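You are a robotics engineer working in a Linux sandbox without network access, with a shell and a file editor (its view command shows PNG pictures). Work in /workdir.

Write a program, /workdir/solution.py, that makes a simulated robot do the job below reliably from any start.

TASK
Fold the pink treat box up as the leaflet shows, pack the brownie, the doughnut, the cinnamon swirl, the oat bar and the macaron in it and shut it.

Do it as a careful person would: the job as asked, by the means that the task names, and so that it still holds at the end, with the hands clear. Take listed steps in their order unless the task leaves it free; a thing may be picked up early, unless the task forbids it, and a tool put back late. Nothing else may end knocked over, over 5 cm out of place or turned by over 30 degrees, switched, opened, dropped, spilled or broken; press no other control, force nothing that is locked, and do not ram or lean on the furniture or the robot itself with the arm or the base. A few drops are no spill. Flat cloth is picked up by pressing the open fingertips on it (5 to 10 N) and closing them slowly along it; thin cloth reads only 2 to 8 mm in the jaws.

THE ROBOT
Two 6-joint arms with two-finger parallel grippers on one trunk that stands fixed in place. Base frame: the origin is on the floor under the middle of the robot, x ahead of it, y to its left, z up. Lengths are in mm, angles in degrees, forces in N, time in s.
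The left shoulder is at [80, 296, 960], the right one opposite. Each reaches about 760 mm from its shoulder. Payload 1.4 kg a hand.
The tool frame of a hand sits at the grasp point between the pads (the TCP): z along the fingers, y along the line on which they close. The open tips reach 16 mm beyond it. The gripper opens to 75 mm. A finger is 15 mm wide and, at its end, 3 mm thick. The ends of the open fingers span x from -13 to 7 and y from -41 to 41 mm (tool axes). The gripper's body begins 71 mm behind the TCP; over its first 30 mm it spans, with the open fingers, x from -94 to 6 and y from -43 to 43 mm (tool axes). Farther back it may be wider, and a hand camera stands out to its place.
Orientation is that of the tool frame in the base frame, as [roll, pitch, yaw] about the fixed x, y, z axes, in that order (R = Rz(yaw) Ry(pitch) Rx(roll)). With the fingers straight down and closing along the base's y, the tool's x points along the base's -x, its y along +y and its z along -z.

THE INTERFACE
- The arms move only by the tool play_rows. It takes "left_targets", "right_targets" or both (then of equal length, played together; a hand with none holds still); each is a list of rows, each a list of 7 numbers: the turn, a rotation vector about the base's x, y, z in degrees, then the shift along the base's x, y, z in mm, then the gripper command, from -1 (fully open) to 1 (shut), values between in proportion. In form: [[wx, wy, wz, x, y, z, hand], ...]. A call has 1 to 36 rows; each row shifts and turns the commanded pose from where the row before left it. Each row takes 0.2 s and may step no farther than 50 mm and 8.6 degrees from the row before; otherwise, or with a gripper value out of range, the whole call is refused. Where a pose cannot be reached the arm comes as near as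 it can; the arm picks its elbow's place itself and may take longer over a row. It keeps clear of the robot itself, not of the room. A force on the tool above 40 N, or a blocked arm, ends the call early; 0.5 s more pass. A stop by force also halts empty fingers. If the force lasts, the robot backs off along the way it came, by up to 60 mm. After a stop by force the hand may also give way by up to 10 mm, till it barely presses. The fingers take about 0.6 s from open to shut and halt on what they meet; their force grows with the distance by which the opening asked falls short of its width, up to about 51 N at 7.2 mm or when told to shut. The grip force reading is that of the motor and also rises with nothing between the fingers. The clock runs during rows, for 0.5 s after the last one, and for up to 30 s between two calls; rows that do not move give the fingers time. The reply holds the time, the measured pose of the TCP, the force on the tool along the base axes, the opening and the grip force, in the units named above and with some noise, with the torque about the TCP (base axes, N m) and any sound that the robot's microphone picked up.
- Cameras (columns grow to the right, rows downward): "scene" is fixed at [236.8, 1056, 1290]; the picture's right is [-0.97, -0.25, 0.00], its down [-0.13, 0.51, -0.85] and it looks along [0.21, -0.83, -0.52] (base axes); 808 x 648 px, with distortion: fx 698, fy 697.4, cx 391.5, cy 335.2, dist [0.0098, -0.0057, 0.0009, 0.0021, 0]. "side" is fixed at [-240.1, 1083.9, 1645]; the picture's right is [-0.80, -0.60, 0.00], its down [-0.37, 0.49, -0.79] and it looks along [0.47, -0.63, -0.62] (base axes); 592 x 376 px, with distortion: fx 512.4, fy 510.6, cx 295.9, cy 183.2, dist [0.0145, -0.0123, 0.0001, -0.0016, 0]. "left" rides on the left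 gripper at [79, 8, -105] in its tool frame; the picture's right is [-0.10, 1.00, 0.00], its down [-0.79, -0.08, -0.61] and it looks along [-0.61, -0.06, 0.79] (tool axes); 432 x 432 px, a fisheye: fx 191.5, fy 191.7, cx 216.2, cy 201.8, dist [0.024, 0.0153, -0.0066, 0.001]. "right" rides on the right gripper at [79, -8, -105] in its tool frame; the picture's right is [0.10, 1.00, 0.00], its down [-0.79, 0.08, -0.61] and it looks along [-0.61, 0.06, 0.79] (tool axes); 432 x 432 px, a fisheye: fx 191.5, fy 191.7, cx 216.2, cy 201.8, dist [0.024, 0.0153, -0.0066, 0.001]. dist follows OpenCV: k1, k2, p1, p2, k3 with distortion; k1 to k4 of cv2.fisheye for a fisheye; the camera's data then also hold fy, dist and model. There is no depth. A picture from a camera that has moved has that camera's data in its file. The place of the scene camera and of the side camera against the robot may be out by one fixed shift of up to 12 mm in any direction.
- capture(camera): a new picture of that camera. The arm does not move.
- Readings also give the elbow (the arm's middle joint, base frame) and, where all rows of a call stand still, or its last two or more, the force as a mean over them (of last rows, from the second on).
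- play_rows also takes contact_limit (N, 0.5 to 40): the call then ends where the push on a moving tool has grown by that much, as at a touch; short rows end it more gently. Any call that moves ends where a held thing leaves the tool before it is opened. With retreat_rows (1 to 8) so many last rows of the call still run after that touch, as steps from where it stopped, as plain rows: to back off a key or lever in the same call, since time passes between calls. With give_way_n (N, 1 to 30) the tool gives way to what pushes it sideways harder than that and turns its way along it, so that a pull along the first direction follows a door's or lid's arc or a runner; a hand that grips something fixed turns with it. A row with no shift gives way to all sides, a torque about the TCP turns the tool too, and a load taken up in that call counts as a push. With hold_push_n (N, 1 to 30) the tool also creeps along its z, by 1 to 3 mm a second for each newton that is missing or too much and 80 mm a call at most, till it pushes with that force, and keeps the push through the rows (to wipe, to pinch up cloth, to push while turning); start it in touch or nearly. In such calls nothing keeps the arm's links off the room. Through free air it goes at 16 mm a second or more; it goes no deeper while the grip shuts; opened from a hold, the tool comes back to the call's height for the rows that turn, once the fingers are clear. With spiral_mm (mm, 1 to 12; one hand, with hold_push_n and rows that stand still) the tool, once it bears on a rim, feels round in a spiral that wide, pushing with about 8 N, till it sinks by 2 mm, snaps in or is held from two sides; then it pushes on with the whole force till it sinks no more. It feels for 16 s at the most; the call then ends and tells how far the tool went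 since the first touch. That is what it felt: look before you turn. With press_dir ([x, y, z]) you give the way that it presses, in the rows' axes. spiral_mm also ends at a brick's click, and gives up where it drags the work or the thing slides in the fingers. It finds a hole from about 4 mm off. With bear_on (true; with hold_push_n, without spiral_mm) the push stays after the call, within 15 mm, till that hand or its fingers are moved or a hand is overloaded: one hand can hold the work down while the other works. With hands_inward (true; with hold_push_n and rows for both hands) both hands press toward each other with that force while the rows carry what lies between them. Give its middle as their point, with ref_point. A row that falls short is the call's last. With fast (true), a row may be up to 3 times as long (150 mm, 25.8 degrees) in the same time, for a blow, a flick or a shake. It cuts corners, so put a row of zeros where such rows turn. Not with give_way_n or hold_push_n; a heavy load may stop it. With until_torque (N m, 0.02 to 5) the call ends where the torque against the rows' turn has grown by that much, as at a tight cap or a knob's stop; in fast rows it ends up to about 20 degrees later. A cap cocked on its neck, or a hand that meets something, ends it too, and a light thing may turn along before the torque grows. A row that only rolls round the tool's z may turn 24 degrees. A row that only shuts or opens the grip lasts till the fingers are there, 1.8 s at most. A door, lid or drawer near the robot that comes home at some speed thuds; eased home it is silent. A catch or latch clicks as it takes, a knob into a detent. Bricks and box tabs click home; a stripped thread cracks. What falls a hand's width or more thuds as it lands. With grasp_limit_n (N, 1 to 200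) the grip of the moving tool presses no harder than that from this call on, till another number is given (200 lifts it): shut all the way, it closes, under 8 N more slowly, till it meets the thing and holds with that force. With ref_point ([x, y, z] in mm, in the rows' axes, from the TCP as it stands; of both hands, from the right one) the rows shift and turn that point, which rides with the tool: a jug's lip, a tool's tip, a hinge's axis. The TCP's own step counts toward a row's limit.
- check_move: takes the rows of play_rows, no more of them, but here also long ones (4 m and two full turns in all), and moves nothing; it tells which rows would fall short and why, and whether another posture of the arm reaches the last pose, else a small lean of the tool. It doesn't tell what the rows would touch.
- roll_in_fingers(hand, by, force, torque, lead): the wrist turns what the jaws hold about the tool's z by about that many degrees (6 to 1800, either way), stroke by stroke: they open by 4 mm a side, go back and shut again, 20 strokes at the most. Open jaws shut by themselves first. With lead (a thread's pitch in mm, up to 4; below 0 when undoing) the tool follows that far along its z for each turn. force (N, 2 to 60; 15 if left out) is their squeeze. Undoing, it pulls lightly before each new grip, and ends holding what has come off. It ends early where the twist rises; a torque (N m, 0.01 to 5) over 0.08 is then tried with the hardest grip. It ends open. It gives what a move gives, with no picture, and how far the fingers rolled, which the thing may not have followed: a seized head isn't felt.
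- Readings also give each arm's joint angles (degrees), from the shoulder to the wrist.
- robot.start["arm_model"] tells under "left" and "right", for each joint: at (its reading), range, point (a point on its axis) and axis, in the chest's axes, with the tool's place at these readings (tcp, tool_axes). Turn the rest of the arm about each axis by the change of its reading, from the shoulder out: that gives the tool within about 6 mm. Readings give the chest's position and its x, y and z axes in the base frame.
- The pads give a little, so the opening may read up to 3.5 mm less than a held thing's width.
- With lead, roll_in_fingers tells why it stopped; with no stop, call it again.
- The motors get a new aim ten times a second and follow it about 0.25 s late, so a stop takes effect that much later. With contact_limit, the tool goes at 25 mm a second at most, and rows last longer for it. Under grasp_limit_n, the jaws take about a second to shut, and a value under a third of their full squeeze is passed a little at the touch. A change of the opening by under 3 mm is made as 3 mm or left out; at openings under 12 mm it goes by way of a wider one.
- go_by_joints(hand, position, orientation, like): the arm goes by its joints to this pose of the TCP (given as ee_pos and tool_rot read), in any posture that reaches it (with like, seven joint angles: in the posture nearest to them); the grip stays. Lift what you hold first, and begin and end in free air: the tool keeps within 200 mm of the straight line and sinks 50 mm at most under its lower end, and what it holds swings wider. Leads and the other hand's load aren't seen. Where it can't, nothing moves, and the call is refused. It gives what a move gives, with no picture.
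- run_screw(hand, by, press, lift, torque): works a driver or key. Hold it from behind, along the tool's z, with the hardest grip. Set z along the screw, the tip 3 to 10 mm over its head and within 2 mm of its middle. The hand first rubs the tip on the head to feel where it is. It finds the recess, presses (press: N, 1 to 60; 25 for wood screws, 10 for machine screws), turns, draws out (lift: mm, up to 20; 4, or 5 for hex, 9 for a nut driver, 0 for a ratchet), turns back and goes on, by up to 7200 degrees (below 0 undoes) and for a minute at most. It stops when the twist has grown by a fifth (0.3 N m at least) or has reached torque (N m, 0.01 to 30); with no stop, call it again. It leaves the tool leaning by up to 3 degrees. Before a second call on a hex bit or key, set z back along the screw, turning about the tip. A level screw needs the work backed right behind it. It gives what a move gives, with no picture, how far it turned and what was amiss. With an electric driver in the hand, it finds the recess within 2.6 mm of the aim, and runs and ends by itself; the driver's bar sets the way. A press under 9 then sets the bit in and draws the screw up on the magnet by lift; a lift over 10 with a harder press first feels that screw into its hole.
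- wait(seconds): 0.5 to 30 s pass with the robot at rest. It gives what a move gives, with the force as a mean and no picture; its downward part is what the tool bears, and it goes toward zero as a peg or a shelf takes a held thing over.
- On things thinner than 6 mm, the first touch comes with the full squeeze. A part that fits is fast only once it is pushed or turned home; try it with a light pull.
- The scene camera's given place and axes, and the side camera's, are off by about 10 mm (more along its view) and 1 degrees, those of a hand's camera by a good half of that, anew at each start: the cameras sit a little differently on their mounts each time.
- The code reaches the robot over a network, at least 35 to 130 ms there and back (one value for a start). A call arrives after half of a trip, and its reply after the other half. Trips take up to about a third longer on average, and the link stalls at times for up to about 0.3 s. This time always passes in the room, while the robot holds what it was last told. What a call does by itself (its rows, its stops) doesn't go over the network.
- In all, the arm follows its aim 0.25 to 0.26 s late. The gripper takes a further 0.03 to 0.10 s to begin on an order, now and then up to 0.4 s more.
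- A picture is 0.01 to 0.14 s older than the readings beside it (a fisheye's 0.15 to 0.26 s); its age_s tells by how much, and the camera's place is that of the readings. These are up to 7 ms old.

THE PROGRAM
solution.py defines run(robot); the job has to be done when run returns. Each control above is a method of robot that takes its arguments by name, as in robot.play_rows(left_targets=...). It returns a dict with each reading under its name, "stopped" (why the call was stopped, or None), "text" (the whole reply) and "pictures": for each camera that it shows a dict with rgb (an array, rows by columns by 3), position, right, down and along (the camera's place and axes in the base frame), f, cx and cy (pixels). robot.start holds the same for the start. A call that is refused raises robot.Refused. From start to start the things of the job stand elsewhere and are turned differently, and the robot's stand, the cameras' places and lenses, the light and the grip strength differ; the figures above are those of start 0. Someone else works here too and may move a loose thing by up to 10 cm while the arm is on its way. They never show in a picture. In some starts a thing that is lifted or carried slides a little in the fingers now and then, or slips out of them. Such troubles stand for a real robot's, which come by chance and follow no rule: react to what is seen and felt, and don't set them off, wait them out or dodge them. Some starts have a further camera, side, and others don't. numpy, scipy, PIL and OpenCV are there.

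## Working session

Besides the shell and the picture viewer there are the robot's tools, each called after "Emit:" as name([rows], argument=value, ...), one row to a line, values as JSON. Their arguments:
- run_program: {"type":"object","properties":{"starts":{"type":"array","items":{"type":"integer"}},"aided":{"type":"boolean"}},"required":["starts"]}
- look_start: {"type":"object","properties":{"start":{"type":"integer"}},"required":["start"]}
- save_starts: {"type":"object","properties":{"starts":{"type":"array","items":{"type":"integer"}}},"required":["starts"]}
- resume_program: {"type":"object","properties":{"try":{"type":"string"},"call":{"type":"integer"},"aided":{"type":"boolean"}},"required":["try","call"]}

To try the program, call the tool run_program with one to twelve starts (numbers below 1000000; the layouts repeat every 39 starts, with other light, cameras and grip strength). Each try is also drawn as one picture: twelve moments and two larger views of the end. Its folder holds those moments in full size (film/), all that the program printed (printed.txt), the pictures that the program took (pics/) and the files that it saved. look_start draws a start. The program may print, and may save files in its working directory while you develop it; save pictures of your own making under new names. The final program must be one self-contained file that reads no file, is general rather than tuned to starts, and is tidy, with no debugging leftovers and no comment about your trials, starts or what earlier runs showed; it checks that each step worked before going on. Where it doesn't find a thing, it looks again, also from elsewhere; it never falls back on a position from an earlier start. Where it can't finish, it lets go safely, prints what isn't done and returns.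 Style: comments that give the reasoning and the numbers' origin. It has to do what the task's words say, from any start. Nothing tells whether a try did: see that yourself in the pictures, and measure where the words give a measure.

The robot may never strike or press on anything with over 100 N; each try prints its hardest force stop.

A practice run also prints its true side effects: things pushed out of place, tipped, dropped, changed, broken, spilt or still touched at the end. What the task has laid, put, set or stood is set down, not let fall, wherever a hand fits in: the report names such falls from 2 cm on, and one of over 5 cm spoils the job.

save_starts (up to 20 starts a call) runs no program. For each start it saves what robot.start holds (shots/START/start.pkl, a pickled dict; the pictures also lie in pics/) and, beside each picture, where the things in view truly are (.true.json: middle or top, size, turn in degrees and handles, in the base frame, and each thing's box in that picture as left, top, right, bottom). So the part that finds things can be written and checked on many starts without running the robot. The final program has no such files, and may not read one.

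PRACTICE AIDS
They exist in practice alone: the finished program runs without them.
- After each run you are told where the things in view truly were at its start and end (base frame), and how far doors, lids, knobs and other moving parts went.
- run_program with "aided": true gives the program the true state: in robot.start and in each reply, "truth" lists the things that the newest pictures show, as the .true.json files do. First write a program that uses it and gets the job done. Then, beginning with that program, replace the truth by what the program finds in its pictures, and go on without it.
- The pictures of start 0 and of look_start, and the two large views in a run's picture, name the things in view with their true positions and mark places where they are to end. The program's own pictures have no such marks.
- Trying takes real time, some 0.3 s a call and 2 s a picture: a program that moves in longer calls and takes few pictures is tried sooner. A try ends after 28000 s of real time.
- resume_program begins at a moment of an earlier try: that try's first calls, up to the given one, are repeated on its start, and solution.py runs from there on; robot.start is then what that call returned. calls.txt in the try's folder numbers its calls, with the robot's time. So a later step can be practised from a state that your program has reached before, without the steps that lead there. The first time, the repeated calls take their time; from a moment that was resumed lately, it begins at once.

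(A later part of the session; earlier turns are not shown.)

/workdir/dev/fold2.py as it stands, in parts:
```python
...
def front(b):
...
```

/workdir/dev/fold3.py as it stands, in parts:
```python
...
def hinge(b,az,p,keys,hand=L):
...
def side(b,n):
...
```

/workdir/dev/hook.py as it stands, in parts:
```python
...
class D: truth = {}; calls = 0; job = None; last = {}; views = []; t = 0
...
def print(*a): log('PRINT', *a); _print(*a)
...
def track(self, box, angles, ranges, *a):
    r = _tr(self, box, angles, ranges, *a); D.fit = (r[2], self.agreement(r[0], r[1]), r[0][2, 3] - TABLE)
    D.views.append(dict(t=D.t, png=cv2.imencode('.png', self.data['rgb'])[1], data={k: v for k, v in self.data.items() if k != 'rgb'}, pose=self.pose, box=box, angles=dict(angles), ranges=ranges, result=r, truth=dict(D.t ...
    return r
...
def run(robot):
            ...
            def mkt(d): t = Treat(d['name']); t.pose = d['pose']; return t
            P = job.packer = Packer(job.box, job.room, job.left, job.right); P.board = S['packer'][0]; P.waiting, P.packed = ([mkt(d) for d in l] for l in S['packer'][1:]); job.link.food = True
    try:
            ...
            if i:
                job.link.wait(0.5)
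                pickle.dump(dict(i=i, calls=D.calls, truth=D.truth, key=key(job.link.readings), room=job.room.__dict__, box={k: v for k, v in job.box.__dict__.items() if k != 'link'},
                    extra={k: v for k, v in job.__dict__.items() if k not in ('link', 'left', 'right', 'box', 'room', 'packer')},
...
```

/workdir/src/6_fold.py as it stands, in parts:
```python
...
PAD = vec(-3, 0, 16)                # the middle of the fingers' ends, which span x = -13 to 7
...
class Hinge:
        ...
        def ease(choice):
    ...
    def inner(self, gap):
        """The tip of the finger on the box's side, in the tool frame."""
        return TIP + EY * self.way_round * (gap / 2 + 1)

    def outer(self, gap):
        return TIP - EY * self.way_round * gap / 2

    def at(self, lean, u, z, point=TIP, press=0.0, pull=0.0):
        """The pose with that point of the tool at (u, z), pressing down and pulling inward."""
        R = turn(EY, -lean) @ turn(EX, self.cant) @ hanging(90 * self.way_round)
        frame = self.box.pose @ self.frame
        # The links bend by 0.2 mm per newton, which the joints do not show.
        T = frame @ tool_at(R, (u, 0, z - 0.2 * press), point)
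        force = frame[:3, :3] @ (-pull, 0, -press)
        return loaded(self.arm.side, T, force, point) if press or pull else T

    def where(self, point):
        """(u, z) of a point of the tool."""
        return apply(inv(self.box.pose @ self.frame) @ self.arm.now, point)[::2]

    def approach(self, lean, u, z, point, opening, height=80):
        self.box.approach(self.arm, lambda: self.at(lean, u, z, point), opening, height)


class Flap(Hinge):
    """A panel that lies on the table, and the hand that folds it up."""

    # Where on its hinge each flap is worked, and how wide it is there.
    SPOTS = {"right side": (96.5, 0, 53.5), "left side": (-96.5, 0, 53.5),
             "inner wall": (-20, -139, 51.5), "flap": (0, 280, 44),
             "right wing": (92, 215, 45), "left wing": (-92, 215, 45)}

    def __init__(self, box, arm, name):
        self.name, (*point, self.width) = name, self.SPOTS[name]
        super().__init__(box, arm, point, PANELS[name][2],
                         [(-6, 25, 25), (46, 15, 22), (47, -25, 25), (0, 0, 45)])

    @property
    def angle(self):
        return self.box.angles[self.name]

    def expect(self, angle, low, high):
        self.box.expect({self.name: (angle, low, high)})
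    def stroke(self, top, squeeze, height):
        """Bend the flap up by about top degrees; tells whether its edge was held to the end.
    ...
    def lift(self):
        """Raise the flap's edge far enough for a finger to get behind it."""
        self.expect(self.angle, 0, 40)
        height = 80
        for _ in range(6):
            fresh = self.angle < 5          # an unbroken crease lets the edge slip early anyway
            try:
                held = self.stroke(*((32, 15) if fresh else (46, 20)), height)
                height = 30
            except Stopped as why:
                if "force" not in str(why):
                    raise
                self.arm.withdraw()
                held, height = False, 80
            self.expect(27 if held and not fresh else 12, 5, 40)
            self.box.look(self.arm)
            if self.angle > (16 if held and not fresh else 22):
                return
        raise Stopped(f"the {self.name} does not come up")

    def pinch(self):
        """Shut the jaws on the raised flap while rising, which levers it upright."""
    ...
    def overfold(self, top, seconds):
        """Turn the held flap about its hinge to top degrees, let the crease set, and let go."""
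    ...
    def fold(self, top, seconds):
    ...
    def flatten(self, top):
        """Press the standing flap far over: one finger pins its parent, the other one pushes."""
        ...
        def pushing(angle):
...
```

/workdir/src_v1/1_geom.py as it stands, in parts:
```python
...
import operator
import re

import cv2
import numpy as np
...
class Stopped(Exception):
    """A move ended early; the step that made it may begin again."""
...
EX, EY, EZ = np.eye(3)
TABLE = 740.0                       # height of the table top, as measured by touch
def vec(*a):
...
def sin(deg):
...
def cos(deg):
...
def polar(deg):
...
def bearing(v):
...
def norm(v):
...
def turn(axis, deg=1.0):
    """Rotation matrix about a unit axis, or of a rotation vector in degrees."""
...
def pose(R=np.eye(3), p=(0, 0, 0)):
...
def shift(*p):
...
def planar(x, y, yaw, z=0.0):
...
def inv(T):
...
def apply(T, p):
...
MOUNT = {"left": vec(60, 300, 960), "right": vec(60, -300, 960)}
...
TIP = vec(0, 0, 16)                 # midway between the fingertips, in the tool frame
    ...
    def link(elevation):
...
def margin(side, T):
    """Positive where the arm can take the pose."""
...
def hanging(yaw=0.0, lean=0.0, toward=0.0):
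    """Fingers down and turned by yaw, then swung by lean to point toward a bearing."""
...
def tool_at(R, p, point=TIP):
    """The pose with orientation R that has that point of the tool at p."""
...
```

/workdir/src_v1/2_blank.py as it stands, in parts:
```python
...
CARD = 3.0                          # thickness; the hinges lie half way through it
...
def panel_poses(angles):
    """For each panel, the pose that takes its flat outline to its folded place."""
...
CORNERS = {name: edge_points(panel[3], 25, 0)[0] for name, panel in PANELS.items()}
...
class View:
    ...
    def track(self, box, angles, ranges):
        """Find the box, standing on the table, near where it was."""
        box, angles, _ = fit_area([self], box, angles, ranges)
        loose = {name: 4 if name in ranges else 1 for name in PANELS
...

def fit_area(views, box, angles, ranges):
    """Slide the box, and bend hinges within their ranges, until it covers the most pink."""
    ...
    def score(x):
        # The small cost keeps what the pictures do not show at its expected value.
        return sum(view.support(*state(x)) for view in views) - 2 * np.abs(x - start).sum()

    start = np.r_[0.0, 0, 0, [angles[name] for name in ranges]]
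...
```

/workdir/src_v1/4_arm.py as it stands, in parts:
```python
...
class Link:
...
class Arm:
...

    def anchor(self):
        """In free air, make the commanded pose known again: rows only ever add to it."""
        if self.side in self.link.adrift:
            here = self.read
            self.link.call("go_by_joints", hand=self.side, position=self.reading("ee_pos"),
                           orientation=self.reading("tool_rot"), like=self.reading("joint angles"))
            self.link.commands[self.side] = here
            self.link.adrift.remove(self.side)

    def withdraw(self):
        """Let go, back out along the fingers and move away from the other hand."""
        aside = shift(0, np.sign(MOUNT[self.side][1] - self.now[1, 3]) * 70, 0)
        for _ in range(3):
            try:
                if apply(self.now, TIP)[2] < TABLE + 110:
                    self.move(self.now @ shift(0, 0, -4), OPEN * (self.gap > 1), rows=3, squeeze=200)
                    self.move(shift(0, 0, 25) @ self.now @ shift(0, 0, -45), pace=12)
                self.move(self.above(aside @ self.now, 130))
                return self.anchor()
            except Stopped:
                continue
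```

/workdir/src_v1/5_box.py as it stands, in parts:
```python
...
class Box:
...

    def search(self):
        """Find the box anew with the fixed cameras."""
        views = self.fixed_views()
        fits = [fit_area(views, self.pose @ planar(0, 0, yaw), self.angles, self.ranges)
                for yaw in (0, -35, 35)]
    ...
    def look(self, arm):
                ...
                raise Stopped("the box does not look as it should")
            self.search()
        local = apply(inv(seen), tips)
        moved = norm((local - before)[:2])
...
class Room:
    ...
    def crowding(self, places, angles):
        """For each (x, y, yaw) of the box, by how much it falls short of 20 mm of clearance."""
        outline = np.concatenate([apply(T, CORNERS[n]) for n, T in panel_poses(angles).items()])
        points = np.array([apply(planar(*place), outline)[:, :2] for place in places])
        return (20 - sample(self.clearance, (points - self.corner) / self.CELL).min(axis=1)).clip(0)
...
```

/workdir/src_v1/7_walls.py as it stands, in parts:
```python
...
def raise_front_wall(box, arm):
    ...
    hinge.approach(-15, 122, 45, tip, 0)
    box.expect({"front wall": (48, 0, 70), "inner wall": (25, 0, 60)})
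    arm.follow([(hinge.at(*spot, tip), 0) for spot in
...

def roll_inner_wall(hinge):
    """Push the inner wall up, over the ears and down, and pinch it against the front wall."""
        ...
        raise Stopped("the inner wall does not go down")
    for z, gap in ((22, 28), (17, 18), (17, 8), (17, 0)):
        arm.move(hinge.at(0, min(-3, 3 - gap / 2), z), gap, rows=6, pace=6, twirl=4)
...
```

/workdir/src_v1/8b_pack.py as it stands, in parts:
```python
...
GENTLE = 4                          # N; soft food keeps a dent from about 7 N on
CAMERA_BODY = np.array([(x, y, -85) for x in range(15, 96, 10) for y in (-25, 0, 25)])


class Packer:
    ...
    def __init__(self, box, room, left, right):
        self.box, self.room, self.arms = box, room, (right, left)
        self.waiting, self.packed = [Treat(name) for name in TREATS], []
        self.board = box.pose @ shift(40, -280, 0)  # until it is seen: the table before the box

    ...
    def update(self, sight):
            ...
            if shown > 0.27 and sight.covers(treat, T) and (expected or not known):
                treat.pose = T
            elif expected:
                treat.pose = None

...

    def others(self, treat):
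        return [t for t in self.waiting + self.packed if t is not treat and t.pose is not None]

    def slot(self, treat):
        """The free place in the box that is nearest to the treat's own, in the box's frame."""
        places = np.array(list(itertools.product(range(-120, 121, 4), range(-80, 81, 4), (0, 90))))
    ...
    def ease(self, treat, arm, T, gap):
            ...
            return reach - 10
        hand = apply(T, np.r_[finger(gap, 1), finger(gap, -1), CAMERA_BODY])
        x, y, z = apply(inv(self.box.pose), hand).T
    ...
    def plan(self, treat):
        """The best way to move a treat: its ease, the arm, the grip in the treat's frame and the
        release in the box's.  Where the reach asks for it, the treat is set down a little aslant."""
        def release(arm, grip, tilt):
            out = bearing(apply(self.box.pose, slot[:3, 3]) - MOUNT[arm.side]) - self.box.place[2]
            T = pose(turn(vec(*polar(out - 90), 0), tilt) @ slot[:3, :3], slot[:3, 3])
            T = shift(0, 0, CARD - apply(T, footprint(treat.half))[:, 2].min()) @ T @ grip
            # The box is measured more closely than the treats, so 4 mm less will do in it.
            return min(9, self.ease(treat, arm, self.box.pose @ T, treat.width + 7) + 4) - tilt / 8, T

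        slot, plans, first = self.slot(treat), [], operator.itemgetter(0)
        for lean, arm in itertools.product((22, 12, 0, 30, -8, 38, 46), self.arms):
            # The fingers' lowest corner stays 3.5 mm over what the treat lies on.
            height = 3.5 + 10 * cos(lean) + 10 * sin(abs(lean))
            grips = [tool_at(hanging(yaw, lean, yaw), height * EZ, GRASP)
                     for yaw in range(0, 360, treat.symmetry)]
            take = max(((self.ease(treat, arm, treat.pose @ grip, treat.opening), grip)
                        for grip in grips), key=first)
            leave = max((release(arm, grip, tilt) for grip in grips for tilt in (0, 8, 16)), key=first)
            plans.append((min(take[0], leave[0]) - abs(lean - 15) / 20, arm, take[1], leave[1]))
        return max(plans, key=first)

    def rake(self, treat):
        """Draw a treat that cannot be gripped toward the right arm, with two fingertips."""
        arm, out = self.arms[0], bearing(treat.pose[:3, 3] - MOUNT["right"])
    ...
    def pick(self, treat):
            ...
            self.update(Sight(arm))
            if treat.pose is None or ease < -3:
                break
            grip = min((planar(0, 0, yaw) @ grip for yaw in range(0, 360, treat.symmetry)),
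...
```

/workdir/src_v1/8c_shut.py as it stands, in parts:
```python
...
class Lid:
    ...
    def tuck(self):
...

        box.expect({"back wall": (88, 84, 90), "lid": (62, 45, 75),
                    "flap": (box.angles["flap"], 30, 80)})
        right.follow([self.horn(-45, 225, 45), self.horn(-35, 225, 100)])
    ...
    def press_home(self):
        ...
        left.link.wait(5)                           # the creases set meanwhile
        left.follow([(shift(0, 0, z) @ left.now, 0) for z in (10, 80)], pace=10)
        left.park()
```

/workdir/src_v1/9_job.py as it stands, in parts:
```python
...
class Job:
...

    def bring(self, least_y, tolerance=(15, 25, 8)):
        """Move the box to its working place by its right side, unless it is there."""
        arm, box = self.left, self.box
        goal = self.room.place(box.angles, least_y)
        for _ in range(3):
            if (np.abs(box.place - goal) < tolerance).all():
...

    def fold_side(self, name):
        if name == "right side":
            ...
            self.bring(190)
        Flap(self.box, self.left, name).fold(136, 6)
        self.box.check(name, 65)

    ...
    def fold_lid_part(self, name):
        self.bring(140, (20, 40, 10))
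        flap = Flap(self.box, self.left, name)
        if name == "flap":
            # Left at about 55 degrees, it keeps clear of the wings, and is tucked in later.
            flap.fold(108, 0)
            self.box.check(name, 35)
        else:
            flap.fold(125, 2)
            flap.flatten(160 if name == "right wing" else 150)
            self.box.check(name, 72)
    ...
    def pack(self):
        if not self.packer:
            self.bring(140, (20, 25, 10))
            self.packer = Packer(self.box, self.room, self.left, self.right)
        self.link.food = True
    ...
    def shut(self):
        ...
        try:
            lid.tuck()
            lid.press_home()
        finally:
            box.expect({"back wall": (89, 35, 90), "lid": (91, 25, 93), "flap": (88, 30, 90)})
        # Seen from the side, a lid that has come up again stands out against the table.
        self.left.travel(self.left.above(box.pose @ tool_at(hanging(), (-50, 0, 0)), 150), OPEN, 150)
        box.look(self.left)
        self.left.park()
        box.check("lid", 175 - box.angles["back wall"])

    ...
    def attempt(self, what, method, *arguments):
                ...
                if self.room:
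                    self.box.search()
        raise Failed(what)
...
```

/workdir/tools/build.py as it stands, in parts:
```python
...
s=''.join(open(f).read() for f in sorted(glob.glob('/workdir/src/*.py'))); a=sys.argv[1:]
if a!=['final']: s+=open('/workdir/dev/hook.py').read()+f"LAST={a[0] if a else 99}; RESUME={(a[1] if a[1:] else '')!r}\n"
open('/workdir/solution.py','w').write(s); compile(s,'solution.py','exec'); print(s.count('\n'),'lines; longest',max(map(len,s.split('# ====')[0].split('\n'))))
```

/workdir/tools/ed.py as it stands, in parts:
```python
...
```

```bash
cd /workdir && cp -r src src_v2 && cat > /tmp/e.py <<'E'
exec(open('/workdir/tools/ed.py').read())
ed('1','import re\n','import re\nfrom contextlib import suppress\n')
ed('2','box, angles, _ = fit_area([self], box, angles, ranges)','box, angles, _ = fit_area([self], box, angles, ranges, trust=12)',
 'def fit_area(views, box, angles, ranges):','def fit_area(views, box, angles, ranges, trust=0):',
 '''        # The small cost keeps what the pictures do not show at its expected value.
        return sum(view.support(*state(x)) for view in views) - 2 * np.abs(x - start).sum()
''','''        # A small cost keeps what the pictures do not show at its expected value.  Hinges that are
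        # trusted cost more pixels per degree, for the leaflet's pink drawings not to mislead.
        cost = 2 * np.abs(x - start).sum() + trust * np.abs(x - start)[3:].clip(0, 25).sum()
        return sum(view.support(*state(x)) for view in views) - cost
''')
ed('4','''    def anchor(self):...                continue
''','''    def anchor(self):
        """After a stop, make the commanded pose known again: rows only ever add to it."""
        if self.side in self.link.adrift:
            here = self.calibration.read(self.now)
            angles = Rotation.from_matrix(here[:3, :3]).as_euler("xyz", degrees=True)
            self.link.call("go_by_joints", hand=self.side, position=here[:3, 3].tolist(),
                           orientation=angles.tolist(), like=self.reading("joint angles"))
            self.link.commands[self.side] = here
            self.link.adrift.remove(self.side)

    def withdraw(self):
        """Let go, back out along the fingers and move away from the other hand."""
        aside = shift(0, np.sign(MOUNT[self.side][1] - self.now[1, 3]) * 70, 0)
        for _ in range(3):
            with suppress(Stopped):
                if apply(self.now, TIP)[2] < TABLE + 110:
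                    gap = OPEN if self.gap > 1 else 0
                    self.move(self.now @ shift(0, 0, -4), gap, rows=3, squeeze=200)
                    self.move(shift(0, 0, 25) @ self.now @ shift(0, 0, -45), pace=12)
                self.move(self.above(aside @ self.now, 130))
                return self.anchor()
            with suppress(Stopped):
                self.anchor()
''')
ed('5','''    def search(self):
        """Find the box anew with the fixed cameras."""
        views = self.fixed_views()
''','''    def search(self, view):
        """Find the box anew, in a hand's view and those of the fixed cameras."""
        views = [view, *self.fixed_views()]
''','            self.search()\n','            self.search(view)\n',
'''    def place(self, angles, least_y):...        return places[np.argmin(cost + self.crowding(places, angles))]
''','''    def place(self, angles, least_y, spot=None):
        """A free (x, y, yaw) near the right arm, with the whole base on the table.

        Between x = 370 and 405 the left arm reaches all hinges.  Given a spot of the blank, it is
        one where a fingertip can be pressed on the table there instead: past the table's edge,
        and past x = 280, for nearer to the trunk the force readings are too coarse."""
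        xs = np.maximum(np.arange(370, 406 if spot is None else 476, 5), self.edge + 100)
        places = np.array(list(itertools.product(xs, range(least_y, 340, 10), (0, -5, 5, -10, 10))))
        cost = np.abs(places - (385, least_y, 0)) @ (0.2, 0.15, 0.5) + self.crowding(places, angles)
        if spot is not None:
            out = vec(*(apply(planar(*place), spot)[0] for place in places))
            cost += 2 * (max(280, self.edge + 20) - out).clip(0)
        return places[np.argmin(cost)]
''')
ed('6','''    def expect(self, angle, low, high):''','''    @property
    def edge(self):
        return apply(self.frame, (self.width, 0, 0))

    def expect(self, angle, low, high):''',
'''        self.expect(self.angle, 0, 40)
        height = 80...                return
''','''        height = 80
        for _ in range(6):
            fresh = self.angle < 5          # an unbroken crease lets the edge slip early anyway
            try:
                held = self.stroke(*((32, 15) if fresh else (46, 20)), height) and not fresh
            except Stopped as why:
                if "force" not in str(why):
                    raise
                self.arm.withdraw()
                height = 80
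                continue
            height = 30
            self.expect(28 if held else 14, 5, 40)
            self.box.look(self.arm)
            if not fresh and self.angle > (16 if held else 22):
                return
''','''    def fold(self, top, seconds):...        self.overfold(top, seconds)

''','')
ed('7','{"front wall": (48, 0, 70), "inner wall": (25, 0, 60)}','{"front wall": (49, 0, 54), "inner wall": (25, 0, 35)}')
ed('9','''    def bring(self, least_y, tolerance=(15, 25, 8)):
        """Move the box to its working place by its right side, unless it is there."""
        arm, box = self.left, self.box
        goal = self.room.place(box.angles, least_y)
''','''    def carry(self, goal):
        """Slide the box to a place by the upright panel that the left hand holds."""
        arm, box = self.left, self.box
        grip = inv(box.pose) @ arm.target
        arm.follow([(planar(*place, TABLE) @ grip, 0)
                    for place in self.room.route(box.place, goal, box.angles)])
        box.pose = planar(*goal, TABLE)

    def bring(self, least_y, tolerance=(15, 25, 8), spot=None):
        """Move the box to its working place by its right side, unless it is there."""
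        arm, box = self.left, self.box
        goal = self.room.place(box.angles, least_y, spot)
''','''            grip = inv(box.pose) @ hinge.at(0, 0, 32)...            box.pose = planar(*goal, TABLE)
''','''            self.carry(goal)
''','''    def fold_side(self, name):''','''    def fold_flap(self, name, least_y, top, seconds):
        """Fold a flap from flat.  One that points at the robot is lifted farther out."""
        flap, near = Flap(self.box, self.left, name), name.startswith("left")
        if flap.angle < 18:
            if near:
                self.bring(least_y, (6, 40, 3), flap.edge)
            flap.lift()
        flap.pinch()
        if near:
            self.carry(self.room.place({**self.box.angles, name: 90}, least_y))
        flap.overfold(top, seconds)
        return flap

    def fold_side(self, name):''','        Flap(self.box, self.left, name).fold(136, 6)\n','        self.fold_flap(name, 190, 136, 6)\n',
'        flap = Flap(self.box, self.left, name)\n        if name == "flap":','        if name == "flap":',
'            flap.fold(108, 0)\n','            self.fold_flap(name, 140, 108, 0)\n',
'''            flap.fold(125, 2)
            flap.flatten(160''','''            self.fold_flap(name, 140, 125, 2).flatten(160''',
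'self.box.search()','self.box.search(self.left.view())')
E
python3 /tmp/e.py; grep -h "look l bring+21" runs/094*/log.txt | awk '{printf "%s ",$6}'; for s in 0 18 28 38; do grep "DONE lock" runs/094_start$s/log.txt | cut -c1-140; done;  tools/lg 094_start28 10 "press_wall_top\+(2|1[89])|heard|PRINT" | cut -c1-120 | head -8
```

```text
d8 d3 d2 d3 d1 d10 d7 d4 d4 d2 d2 d2 d5 d1 d2 d7 d4 d2 d1 d3 d6 d1 d7 d1 d1 d3 d4 d1 d5 d5 555 DONE lock the front wall RS=89 LS=89 RBE=89 LBE=89 RFE=90 LFE=90 FW=90 WT=88 IW=91 387,230,1 
604 DONE lock the front wall RS=89 LS=89 RBE=89 LBE=87 RFE=90 LFE=90 FW=90 WT=89 IW=90 397,210,-0 
759 DONE lock the front wall RS=91 LS=90 RBE=88 LBE=88 RFE=90 LFE=90 FW=90 WT=92 IW=87 385,133,1 
635 DONE lock the front wall RS=89 LS=89 RBE=84 LBE=89 RFE=90 LFE=90 FW=90 WT=79 IW=100 387,139,0 
## 094_start28
534 m l press_wall_top+20 p70,-70,54 e-16,2,22 F1,-1,28 g0.0/41 | 384,137,0
535 m r press_wall_top+22 p-56,-79,17 e1,-0,2 F-0,-2,4 g8.4/41 | 384,137,0 WT=59
537 m l press_wall_top+20 p70,-69,53 e-17,3,24 F-2,1,30 g0.0/41 | 384,137,0
538 m r press_wall_top+22 p-56,-79,16 e3,2,5 F1,1,12 g8.4/41 | 384,137,0
540 m l press_wall_top+20 p70,-69,53 e-18,3,24 F1,0,31 g0.0/41 | 384,137,0
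542 m r press_wall_top+22 p-56,-80,15 e6,4,8 F-0,1,16 g8.4/41 | 384,137,0
543 m l press_wall_top+20 p70,-70,52 e-18,3,24 F1,1,30 g0.0/40 | 384,137,0
```

```bash
cd /workdir && for s in 0 14 16 18 28 38; do echo "-- $s"; tools/lg 094_start$s 10 "roll_inner_wall\+4[24]|heard|PRINT|press_wall_top\+25" | cut -c1-110 | sed 's/roll_inner_wall//; s/press_wall_top/pwt/' | tail -11 | head -9 | grep -v "##"; done 2>&1 | head -48; grep -h "DONE raise the back" runs/094*/log.txt | grep -o "WT=.*BW=[0-9]*" | tr '\n' ';'
```

```text
-- 0
509 m r +42 p-54,-77,19 e1,-1,2 F2,4,3 g8.1/51 | 386,233,1
511 m r +44 p-54,-77,20 e1,-1,1 F2,3,1 g8.7/17 | 386,233,1
534 ! heard : click, click
544 m l pwt+25 p70,-71,83 e-0,1,-2 F3,-1,-0 g0.0/36 | 386,232,1
-- 14
532 m r +42 p-66,-69,28 e-11,7,11 F-1,-1,30 g5.3/51 | 380,140,0 z743
533 PRINT lock the front wall: left arm: row 4 (row 4: the arm would meet the other arm; short by 6.0 mm and 2
583 PRINT lock the front wall: the box does not stay in its place
667 PRINT lock the front wall: left arm: row 5 (row 5: the arm would meet the other arm; short by 10.0 mm and 
754 m r +42 p-58,-81,19 e-3,-5,2 F-1,-2,6 g8.7/18 | 380,136,1
755 m r +44 p-58,-81,19 e-3,-5,-0 F-0,-1,4 g8.7/19 | 380,136,1
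780 ! heard : click, click
789 m l pwt+25 p70,-71,82 e1,1,-2 F-1,0,0 g0.0/39 | 382,136,0
-- 16
559 m r +42 p-55,-82,20 e0,-6,3 F1,-0,9 g8.3/55 | 395,138,1
560 m r +44 p-55,-82,21 e0,-6,2 F1,0,4 g8.6/18 | 395,138,1 IW=121
584 ! heard : click, click
593 m l pwt+25 p70,-72,84 e0,-0,0 F-3,4,-2 g0.0/39 | 396,138,1
-- 18
560 m r +42 p-55,-80,19 e-0,-4,2 F-1,1,3 g8.6/22 | 390,208,1
561 m r +44 p-55,-80,19 e0,-4,0 F0,-1,2 g8.6/22 | 390,208,1 RS=88 LS=88
585 ! heard : click, click
594 m l pwt+25 p70,-71,82 e0,1,-2 F-2,-0,-0 g0.0/37 | 392,209,0
-- 28
515 m r +42 p-55,-79,17 e-0,-3,0 F2,1,2 g8.4/42 | 384,136,0
517 m r +44 p-55,-79,18 e-0,-3,-1 F1,2,-1 g8.4/41 | 384,136,0
551 m l pwt+25 p71,-73,84 e2,-1,-0 F-2,1,-1 g0.0/41 | 384,137,0
577 m l pwt+25 p69,-75,82 e-1,-0,-2 F-0,0,-1 g0.0/41 | 384,137,0
604 m l pwt+25 p70,-69,83 e0,0,-2 F-3,2,-1 g0.0/41 | 384,137,0
631 m l pwt+25 p69,-72,82 e-1,0,-2 F-2,1,-0 g0.0/41 | 384,137,0
641 PRINT lock the front wall: the tabs have not clicked
714 m r +42 p-55,-79,17 e-0,-3,0 F2,0,0 g9.0/11 | 382,131,0
715 m r +44 p-55,-79,17 e-0,-3,-2 F-1,-0,-2 g9.0/11 | 382,131,0
-- 38
539 m r +42 p-56,-82,19 e-1,-6,2 F-1,-4,5 g8.6/32 | 381,135,1
541 m r +44 p-55,-82,20 e-0,-6,1 F-1,-3,2 g8.6/32 | 381,135,1
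573 m l pwt+25 p70,-72,83 e0,0,-2 F-2,1,0 g0.0/36 | 382,137,0
599 m l pwt+25 p69,-74,82 e-0,1,-2 F-2,1,-1 g0.0/36 | 382,137,0
619 ! heard : click, click
625 m l pwt+25 p70,-68,83 e1,1,-2 F-2,1,-0 g0.0/35 | 382,137,0
WT=88 IW=92 BW=68;WT=88 IW=92 BW=69;WT=88 IW=91 BW=28;WT=88 IW=91 BW=27;WT=89 IW=90 BW=28;WT=88 IW=91 BW=28;
```

```bash
cd /workdir && for s in 0 14 16 18 28 38; do echo -n "$s: "; tools/lg 094_start$s 10 "roll_inner_wall\+4[124]|follow\+" | awk '{printf "%s:%s ", substr($4,length($4)-2), $8}'; echo; done
```

```text
0: : +41:g27.8/1 +41:g18.8/5 +41:g9.3/10 +41:g8.1/51 +42:g8.1/51 +44:g8.7/17 
14: : +15:g28.3/6 +41:g28.3/6 +41:g19.3/14 +15:g8.1/5 +41:g8.1/5 +41:g5.3/52 +42:g5.3/51 +41:g28.3/2 +15:g18.5/5 +41:g18.5/5 +41:g8.7/19 +41:g8.7/19 +42:g8.7/18 +44:g8.7/19 
16: : +41:g28.1/1 +41:g19.4/9 +41:g10.1/18 +41:g8.3/54 +42:g8.3/55 +44:g8.6/18 
18: : +41:g26.1/3 +15:g16.5/6 +41:g16.5/6 +41:g8.6/21 +41:g8.6/22 +42:g8.6/22 +44:g8.6/22 
28: : +41:g27.9/2 +15:g18.3/4 +41:g18.3/4 +41:g8.4/41 +41:g8.4/41 +42:g8.4/42 +44:g8.4/41 +41:g28.5/1 +41:g16.4/2 +41:g9.0/11 +41:g9.0/11 +42:g9.0/11 +44:g9.0/11 
38: : +41:g28.1/2 +41:g18.7/5 +41:g8.3/41 +41:g8.3/32 +42:g8.6/32 +44:g8.6/32 
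```

```bash
cd /workdir && cat > /tmp/e.py <<'E'
exec(open('/workdir/tools/ed.py').read())
ed('7','((22, 28), (17, 18), (17, 8), (17, 0))','((22, 28), (17, 18), (17, 0))')
ed('9','''    def bring(self, least_y, tolerance=(15, 25, 8), spot=None):''','''    def bring(self, least_y, tolerance=(15, 25, 8), spot=None):''',
'''        try:
            lid.tuck()...        box.check("lid", 175 - box.angles["back wall"])
''','''        try:
            lid.tuck()
            lid.press_home()
        finally:
            box.expect({"back wall": (89, 35, 90), "lid": (91, 25, 93), "flap": (88, 30, 90)})
        lid.look_from_front()
        self.right.park()
        box.check("lid", 175 - box.angles["back wall"])
''','self.bring(140, (20, 25, 10))\n            self.packer','self.bring(100, (20, 20, 10))\n            self.packer')
ed('5','''        outline = np.concatenate([apply(T, CORNERS[n]) for n, T in panel_poses(angles).items()])
''','''        if angles["front wall"] > 40:               # it then stands over the board and the treats
            angles = {**angles, "front wall": 85}
        outline = np.concatenate([apply(T, CORNERS[n]) for n, T in panel_poses(angles).items()])
''')
ed('8c','''        box.approach(left, lambda: (under(wall, -20, 40, 40) if low else...        right.follow([self.horn(-45, 160, 35)])
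''','''        height = 165 if low else 235

        def behind():
            return (under(wall, -20, 40, 40) if low else self.pushing(angle, 115, -40, 0, wall, 30))[0]

        # From behind the lid the camera would see only its shadowed side, so it looks from above.
        box.approach(left, lambda: left.above(behind(), height), 0, height)
        left.travel(behind(), 0, height)
        self.front.approach(-45, 185, 40, self.HORN, 0, 90)
        right.follow([self.horn(-45, 160, 35)])
''','''"lid": (62, 45, 75),
                    "flap": (box.angles["flap"], 30, 80)})''','''"lid": (66, 45, 75), "flap": (57, 30, 80)})''',
'''        left.follow([(shift(0, 0, z) @ left.now, 0) for z in (10, 80)], pace=10)
        left.park()
''','''        left.follow([(shift(0, 0, z) @ left.now, 0) for z in (10, 80)], pace=10)
        left.park()

    def look_from_front(self):
        """From low before the box, a lid that has come up again stands out against the table."""
        self.right.travel(self.horn(-35, 225, 70)[0], 0, 100)
        self.box.look(self.right)
''')
ed('8b','''    def others(self, treat):
        return [t for t in self.waiting + self.packed if t is not treat and t.pose is not None]
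''','''    def others(self, treat):
        for other, place in self.packed.items():
            other.pose = self.box.pose @ place
        return [t for t in (*self.waiting, *self.packed) if t is not treat and t.pose is not None]
''','''        self.waiting, self.packed = [Treat(name) for name in TREATS], []
''','''        self.waiting = [Treat(name) for name in TREATS]
        self.packed = {}                            # treat: its pose in the box's frame
''',
'''CAMERA_BODY = np.array([(x, y, -85) for x in range(15, 96, 10) for y in (-25, 0, 25)])
''','',
'np.r_[finger(gap, 1), finger(gap, -1), CAMERA_BODY]','np.r_[finger(gap, 1), finger(gap, -1)]',
'''        """The best way to move a treat: its ease, the arm, the grip in the treat's frame and the...        return max(plans, key=first)
''','''        """The best way to move a treat: its ease, the arm, the grip in the treat's frame and the
        release in the box's.  Up to a lean of 30 degrees the camera stays over the walls.  Where
        the reach asks for it, the treat is set down a little aslant."""
        def release(arm, grip, tilt):
            out = bearing(apply(self.box.pose, slot[:3, 3]) - MOUNT[arm.side]) - self.box.place[2]
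            T = pose(turn(vec(*polar(out - 90), 0), tilt) @ slot[:3, :3], slot[:3, 3])
            T = shift(0, 0, CARD - apply(T, footprint(treat.half))[:, 2].min()) @ T @ grip
            # The box is measured more closely than the treats, so 4 mm less will do in it.
            return min(9, self.ease(treat, arm, self.box.pose @ T, treat.width + 7) + 4) - tilt / 8, T

        slot, plans, first = self.slot(treat), [], operator.itemgetter(0)
        for lean, arm in itertools.product((-8, 0, 7, 14, 22, 30), self.arms):
            # The fingers' lowest corner stays 3.5 mm over what the treat lies on.
            height = 3.5 + 10 * cos(lean) + 10 * sin(abs(lean))
            grips = [tool_at(hanging(yaw, lean, yaw), height * EZ, GRASP)
                     for yaw in range(0, 360, treat.symmetry)]
            take = max(((self.ease(treat, arm, treat.pose @ grip, treat.opening), grip)
                        for grip in grips), key=first)
            leave = max((release(arm, grip, tilt) for grip in grips for tilt in (0, 8, 16)
                         if lean + tilt <= 30), key=first)
            plans.append((min(take[0], leave[0]) - abs(lean - 15) / 20, arm, take[1], leave[1]))
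        return max(plans, key=first)
''',
'''        """Draw a treat that cannot be gripped toward the right arm, with two fingertips."""...                   pace=8)
''','''        """Draw a far treat along the board toward both arms, with two fingertips."""
        arm, here = self.arms[0], treat.pose[:3, 3]
        out = bearing(here - MOUNT["right"])
        aim = apply(inv(self.board), (380, 30, 0))[:2].clip(40 - BOARD, BOARD - 40)
        # Fingertips 30 mm apart keep a treat between them up to 30 degrees off their line.
        askew = np.clip(bearing(here - apply(self.board, (*aim, 0))) - out, -30, 30)
        frame = planar(*here[:2], out, here[2])
        far = apply(inv(frame) @ treat.pose, footprint(treat.half))[:, 0].max()

        def behind(lean, pull, z):
            spot = (far + 15 + lean / 2, 0) - pull * polar(askew) - (15 * (pull > 0), 0)
            return frame @ tool_at(hanging(0, lean), (*spot, z), PAD)

        lean = max(range(0, 61, 5), key=lambda lean: min(3, margin("right", behind(lean, 0, 9))))
        self.go(arm, behind(lean, 0, 50), 85)
        arm.follow([(behind(lean, *spot), 30)
                    for spot in ((0, 50), (0, 9), (1, 9), (80, 9), (70, 60))], pace=8)
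''',
'''        """Pack the first treat that can be gripped, raking one nearer if none can."""...        raise Stopped(f"the {self.waiting[0].name} cannot be gripped")
''','''        treat = self.choose()
        if self.in_box(treat.pose[:2, 3]) and self.plan(treat)[0] < -3:
            lying = treat.pose                      # it has slipped in, and no finger fits beside it
        else:
            try:
                arm, grip, release = self.pick(treat)
                taken = arm.target
                try:
                    lying = self.put(treat, arm, grip, release)
                except Stopped:
                    self.put_back(arm, taken)
                    raise
            finally:
                treat.pose = None
        self.waiting.remove(treat)
        self.packed[treat] = inv(self.box.pose) @ lying
''',
'''        treat.pose = T

    def pack_one(self):''','''        return T

    def put_back(self, arm, taken):
        """Set a treat that is still held down where it was taken, so that it does not fall."""
        for _ in range(3):
            with suppress(Stopped):
                if arm.opening == 0 and arm.gap > 20:
                    arm.anchor()
                    arm.travel(shift(0, 0, 10) @ taken, 0, 85, pace=20, squeeze=GENTLE)
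                    arm.follow([(taken, 0)] * 2 + [(taken, OPEN)] * 4)

    def choose(self):
        """The first treat that can be gripped freely; a far one is raked nearer if none can."""
        for rakes_left in range(4, -1, -1):
            if any(treat.pose is None for treat in self.waiting):
                self.survey()
            eases = {}
            for treat in self.waiting:
                if treat.pose is not None:
                    eases[treat] = self.plan(treat)[0]
                    if eases[treat] > -3:
                        return treat
            reach = {treat: norm((treat.pose[:3, 3] - MOUNT["right"])[:2]) for treat in eases}
            far = [treat for treat in eases if reach[treat] > 480
                   and treat.pose[0, 3] > self.room.edge + 140 and not self.in_box(treat.pose[:2, 3])]
            if not far or not rakes_left:
                break
            treat = min(far, key=reach.get)
            self.rake(treat)
            treat.pose = None
        if not eases:
            raise Stopped(f"the {self.waiting[0].name} is not in sight")
        return max(eases, key=eases.get)

    def pack_one(self):''',
'            if treat.pose is None or ease < -3:\n','            if treat.pose is None or ease < -8:\n')
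E
python3 /tmp/e.py
python3 - <<'E'
s=open('/workdir/dev/hook.py').read()
s=s.replace("P.waiting, P.packed = ([mkt(d) for d in l] for l in S['packer'][1:]); job.link.food = True","P.waiting, P.packed = ([mkt(d) for d in l] for l in S['packer'][1:]); P.packed = {t: inv(job.box.pose) @ t.pose for t in P.packed}; job.link.food = True")
s=s.replace("                job.link.wait(0.5)\n","                job.link.wait(0.5); job.packer and job.packer.others(None)\n")
s=s.replace("result=r, truth","result=(r[0], dict(r[1]), r[2]), truth")
open('/workdir/dev/hook.py','w').write(s)
E
cat > tools/tplan.py <<'E'
exec(open('/workdir/tools/lib.py').read())
import types
L,R=[types.SimpleNamespace(side=s) for s in MOUNT]
for s in range(39):
    th=things(s); d=th['doughnut']; B=planar(*d['centre'][:2],d['yaw'],TABLE)@shift(55,0,0); P=apply(B,footprint(BOARD)); P=P[abs(P[:,0]-390)<125]
    y=max(100,P[:,1].max()+105) if len(P) else 100
    p=Packer(Box(None,planar(390,y,0,TABLE)),types.SimpleNamespace(edge=280),L,R); p.board=B; r=[]; t0=time.time()
    true={t:planar(*th[t.name]['centre'][:2],th[t.name]['yaw'],752) for t in p.waiting}
    def survey():
        for t in p.waiting: t.pose=true[t]
    p.survey=survey; p.go=lambda *a:0
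    def fol(way,**k):
        t=min(p.waiting,key=lambda t:norm((t.pose-way[2][0])[:3,3])); true[t]=shift(*0.9*(way[3][0]-way[2][0])[:3,3])@true[t]; r.append('rake-'+t.name[0]+('' if p.level(true[t][:2,3])>750 else '!off'))
    R.follow=fol
    while p.waiting:
        t=p.choose(); e,a,g,rel=p.plan(t); p.waiting.remove(t); T=p.packed[t]=rel@inv(g); r.append(f"{t.name[0]}{a.side[0].upper()}{np.degrees(np.arccos(-g[2,2])):.0f}"+(f"/{np.degrees(np.arccos(min(1,T[2,2]))):.0f}" if T[2,2]<.999 else '')+(f":{e:.0f}" if e<2 else ''))
    print(s,round(y),*r,end=' || ' if s%3<2 else '\n')
print(time.time()-t0)
E
python3 tools/tplan.py
```

```text
0 202 mL14 cL8/16 dR14/16 oL14 bR22 || 1 100 mR22 cR22/8 dR22/8 oR14 bR14 || 2 100 mR22 cR30 dR22/8 oR14 bR14
3 118 mL14 cR22/8 dR22/8 oR22 bR14 || 4 186 mL14 cL8/16 dR22/8 oL22 bR22 || 5 100 mR22 cR22/8 dR22/8 oR7/8 bR14
6 126 mR30 cR22/8 dR22/8 oR22 bR14 || 7 120 mL14 cR22/8 dR22/8 oR22 bR14 || 8 125 mR30 dR22/8 oR22 bR14 rake-c cR22/8
9 100 mR22 cR22/8 dR22/8 oR22 bR14 || 10 100 mR22 cR22/8 dR22/8 oR22 bR14 || 11 100 mR22 cR22/8 dR22/8 oR22 bR14
12 100 mL14 cR22/8 dR22/8 oR22 bR14 || 13 116 mR22 cR22/8 dR22/8 oL0 bR14 || 14 121 mL14 cR22/8 dR22/8 oL14 bR14
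15 217 mL14 cL8/16 dL8/8 oL30 bL14 || 16 100 cR22/8 dR8 bR14 rake-o rake-o oR22 rake-m mR22/8 || 17 207 mL14 cL30 oL30 rake-d dL30 rake-b bR30
18 164 mR30 dR30 oR30 bR14 rake-c cL30 || 19 114 mR30 cR30 dR22/8 oR22 bR14 || 20 100 mR22 cR30 dR22/8 oR14 bR14
21 100 mR22 cR22/8 dR22/8 oR22 bR14 || 22 100 mR22 cR22/8 dR22/8 oR22 bR14 || 23 100 mR22 cR22/8 dR22/8 oR22 bR14
24 142 mL22 cL8/16 dR22/8 oL7 bR14 || 25 100 mR22 cR22/8 dR22/8 oR7/8 bR14 || 26 100 mR22 cR22/8 dR22/8 oR22 bR14
27 100 mR22 cR22/8 dR22/8 oR0/8 bR14 || 28 100 mR22 cR22/8 dR22/8 oR22 bR22 || 29 100 mR22 cR22/8 dR22/8 oR22 bR14
30 100 mR22 cR22/8 dR22/8 oR22 bR22 || 31 100 mR22 cR30 dR22/8 oR14 bR14 || 32 122 mR30 cR22/8 dR22/8 oR22 bR14
33 115 mR22 cR22/8 dR22/8 oL7/8 bR0 || 34 100 mR22 cR30 dR22/8 oR14 bR14 || 35 191 mL14 cL8/16 dR14/16 oL14 bR22
36 100 mR22 cR22/8 dR22/8 oR22 bR14 || 37 182 mL22 cL8/16 dR22/8 oL14 bL14 || 38 100 mR22 cR22/8 dR22/8 oR22 bR14
9.550278902053833
```

```bash
cd /workdir && python3 tools/build.py 99 && python3 -m pyflakes solution.py 2>/dev/null | head
```

```text
2033 lines; longest 103
```

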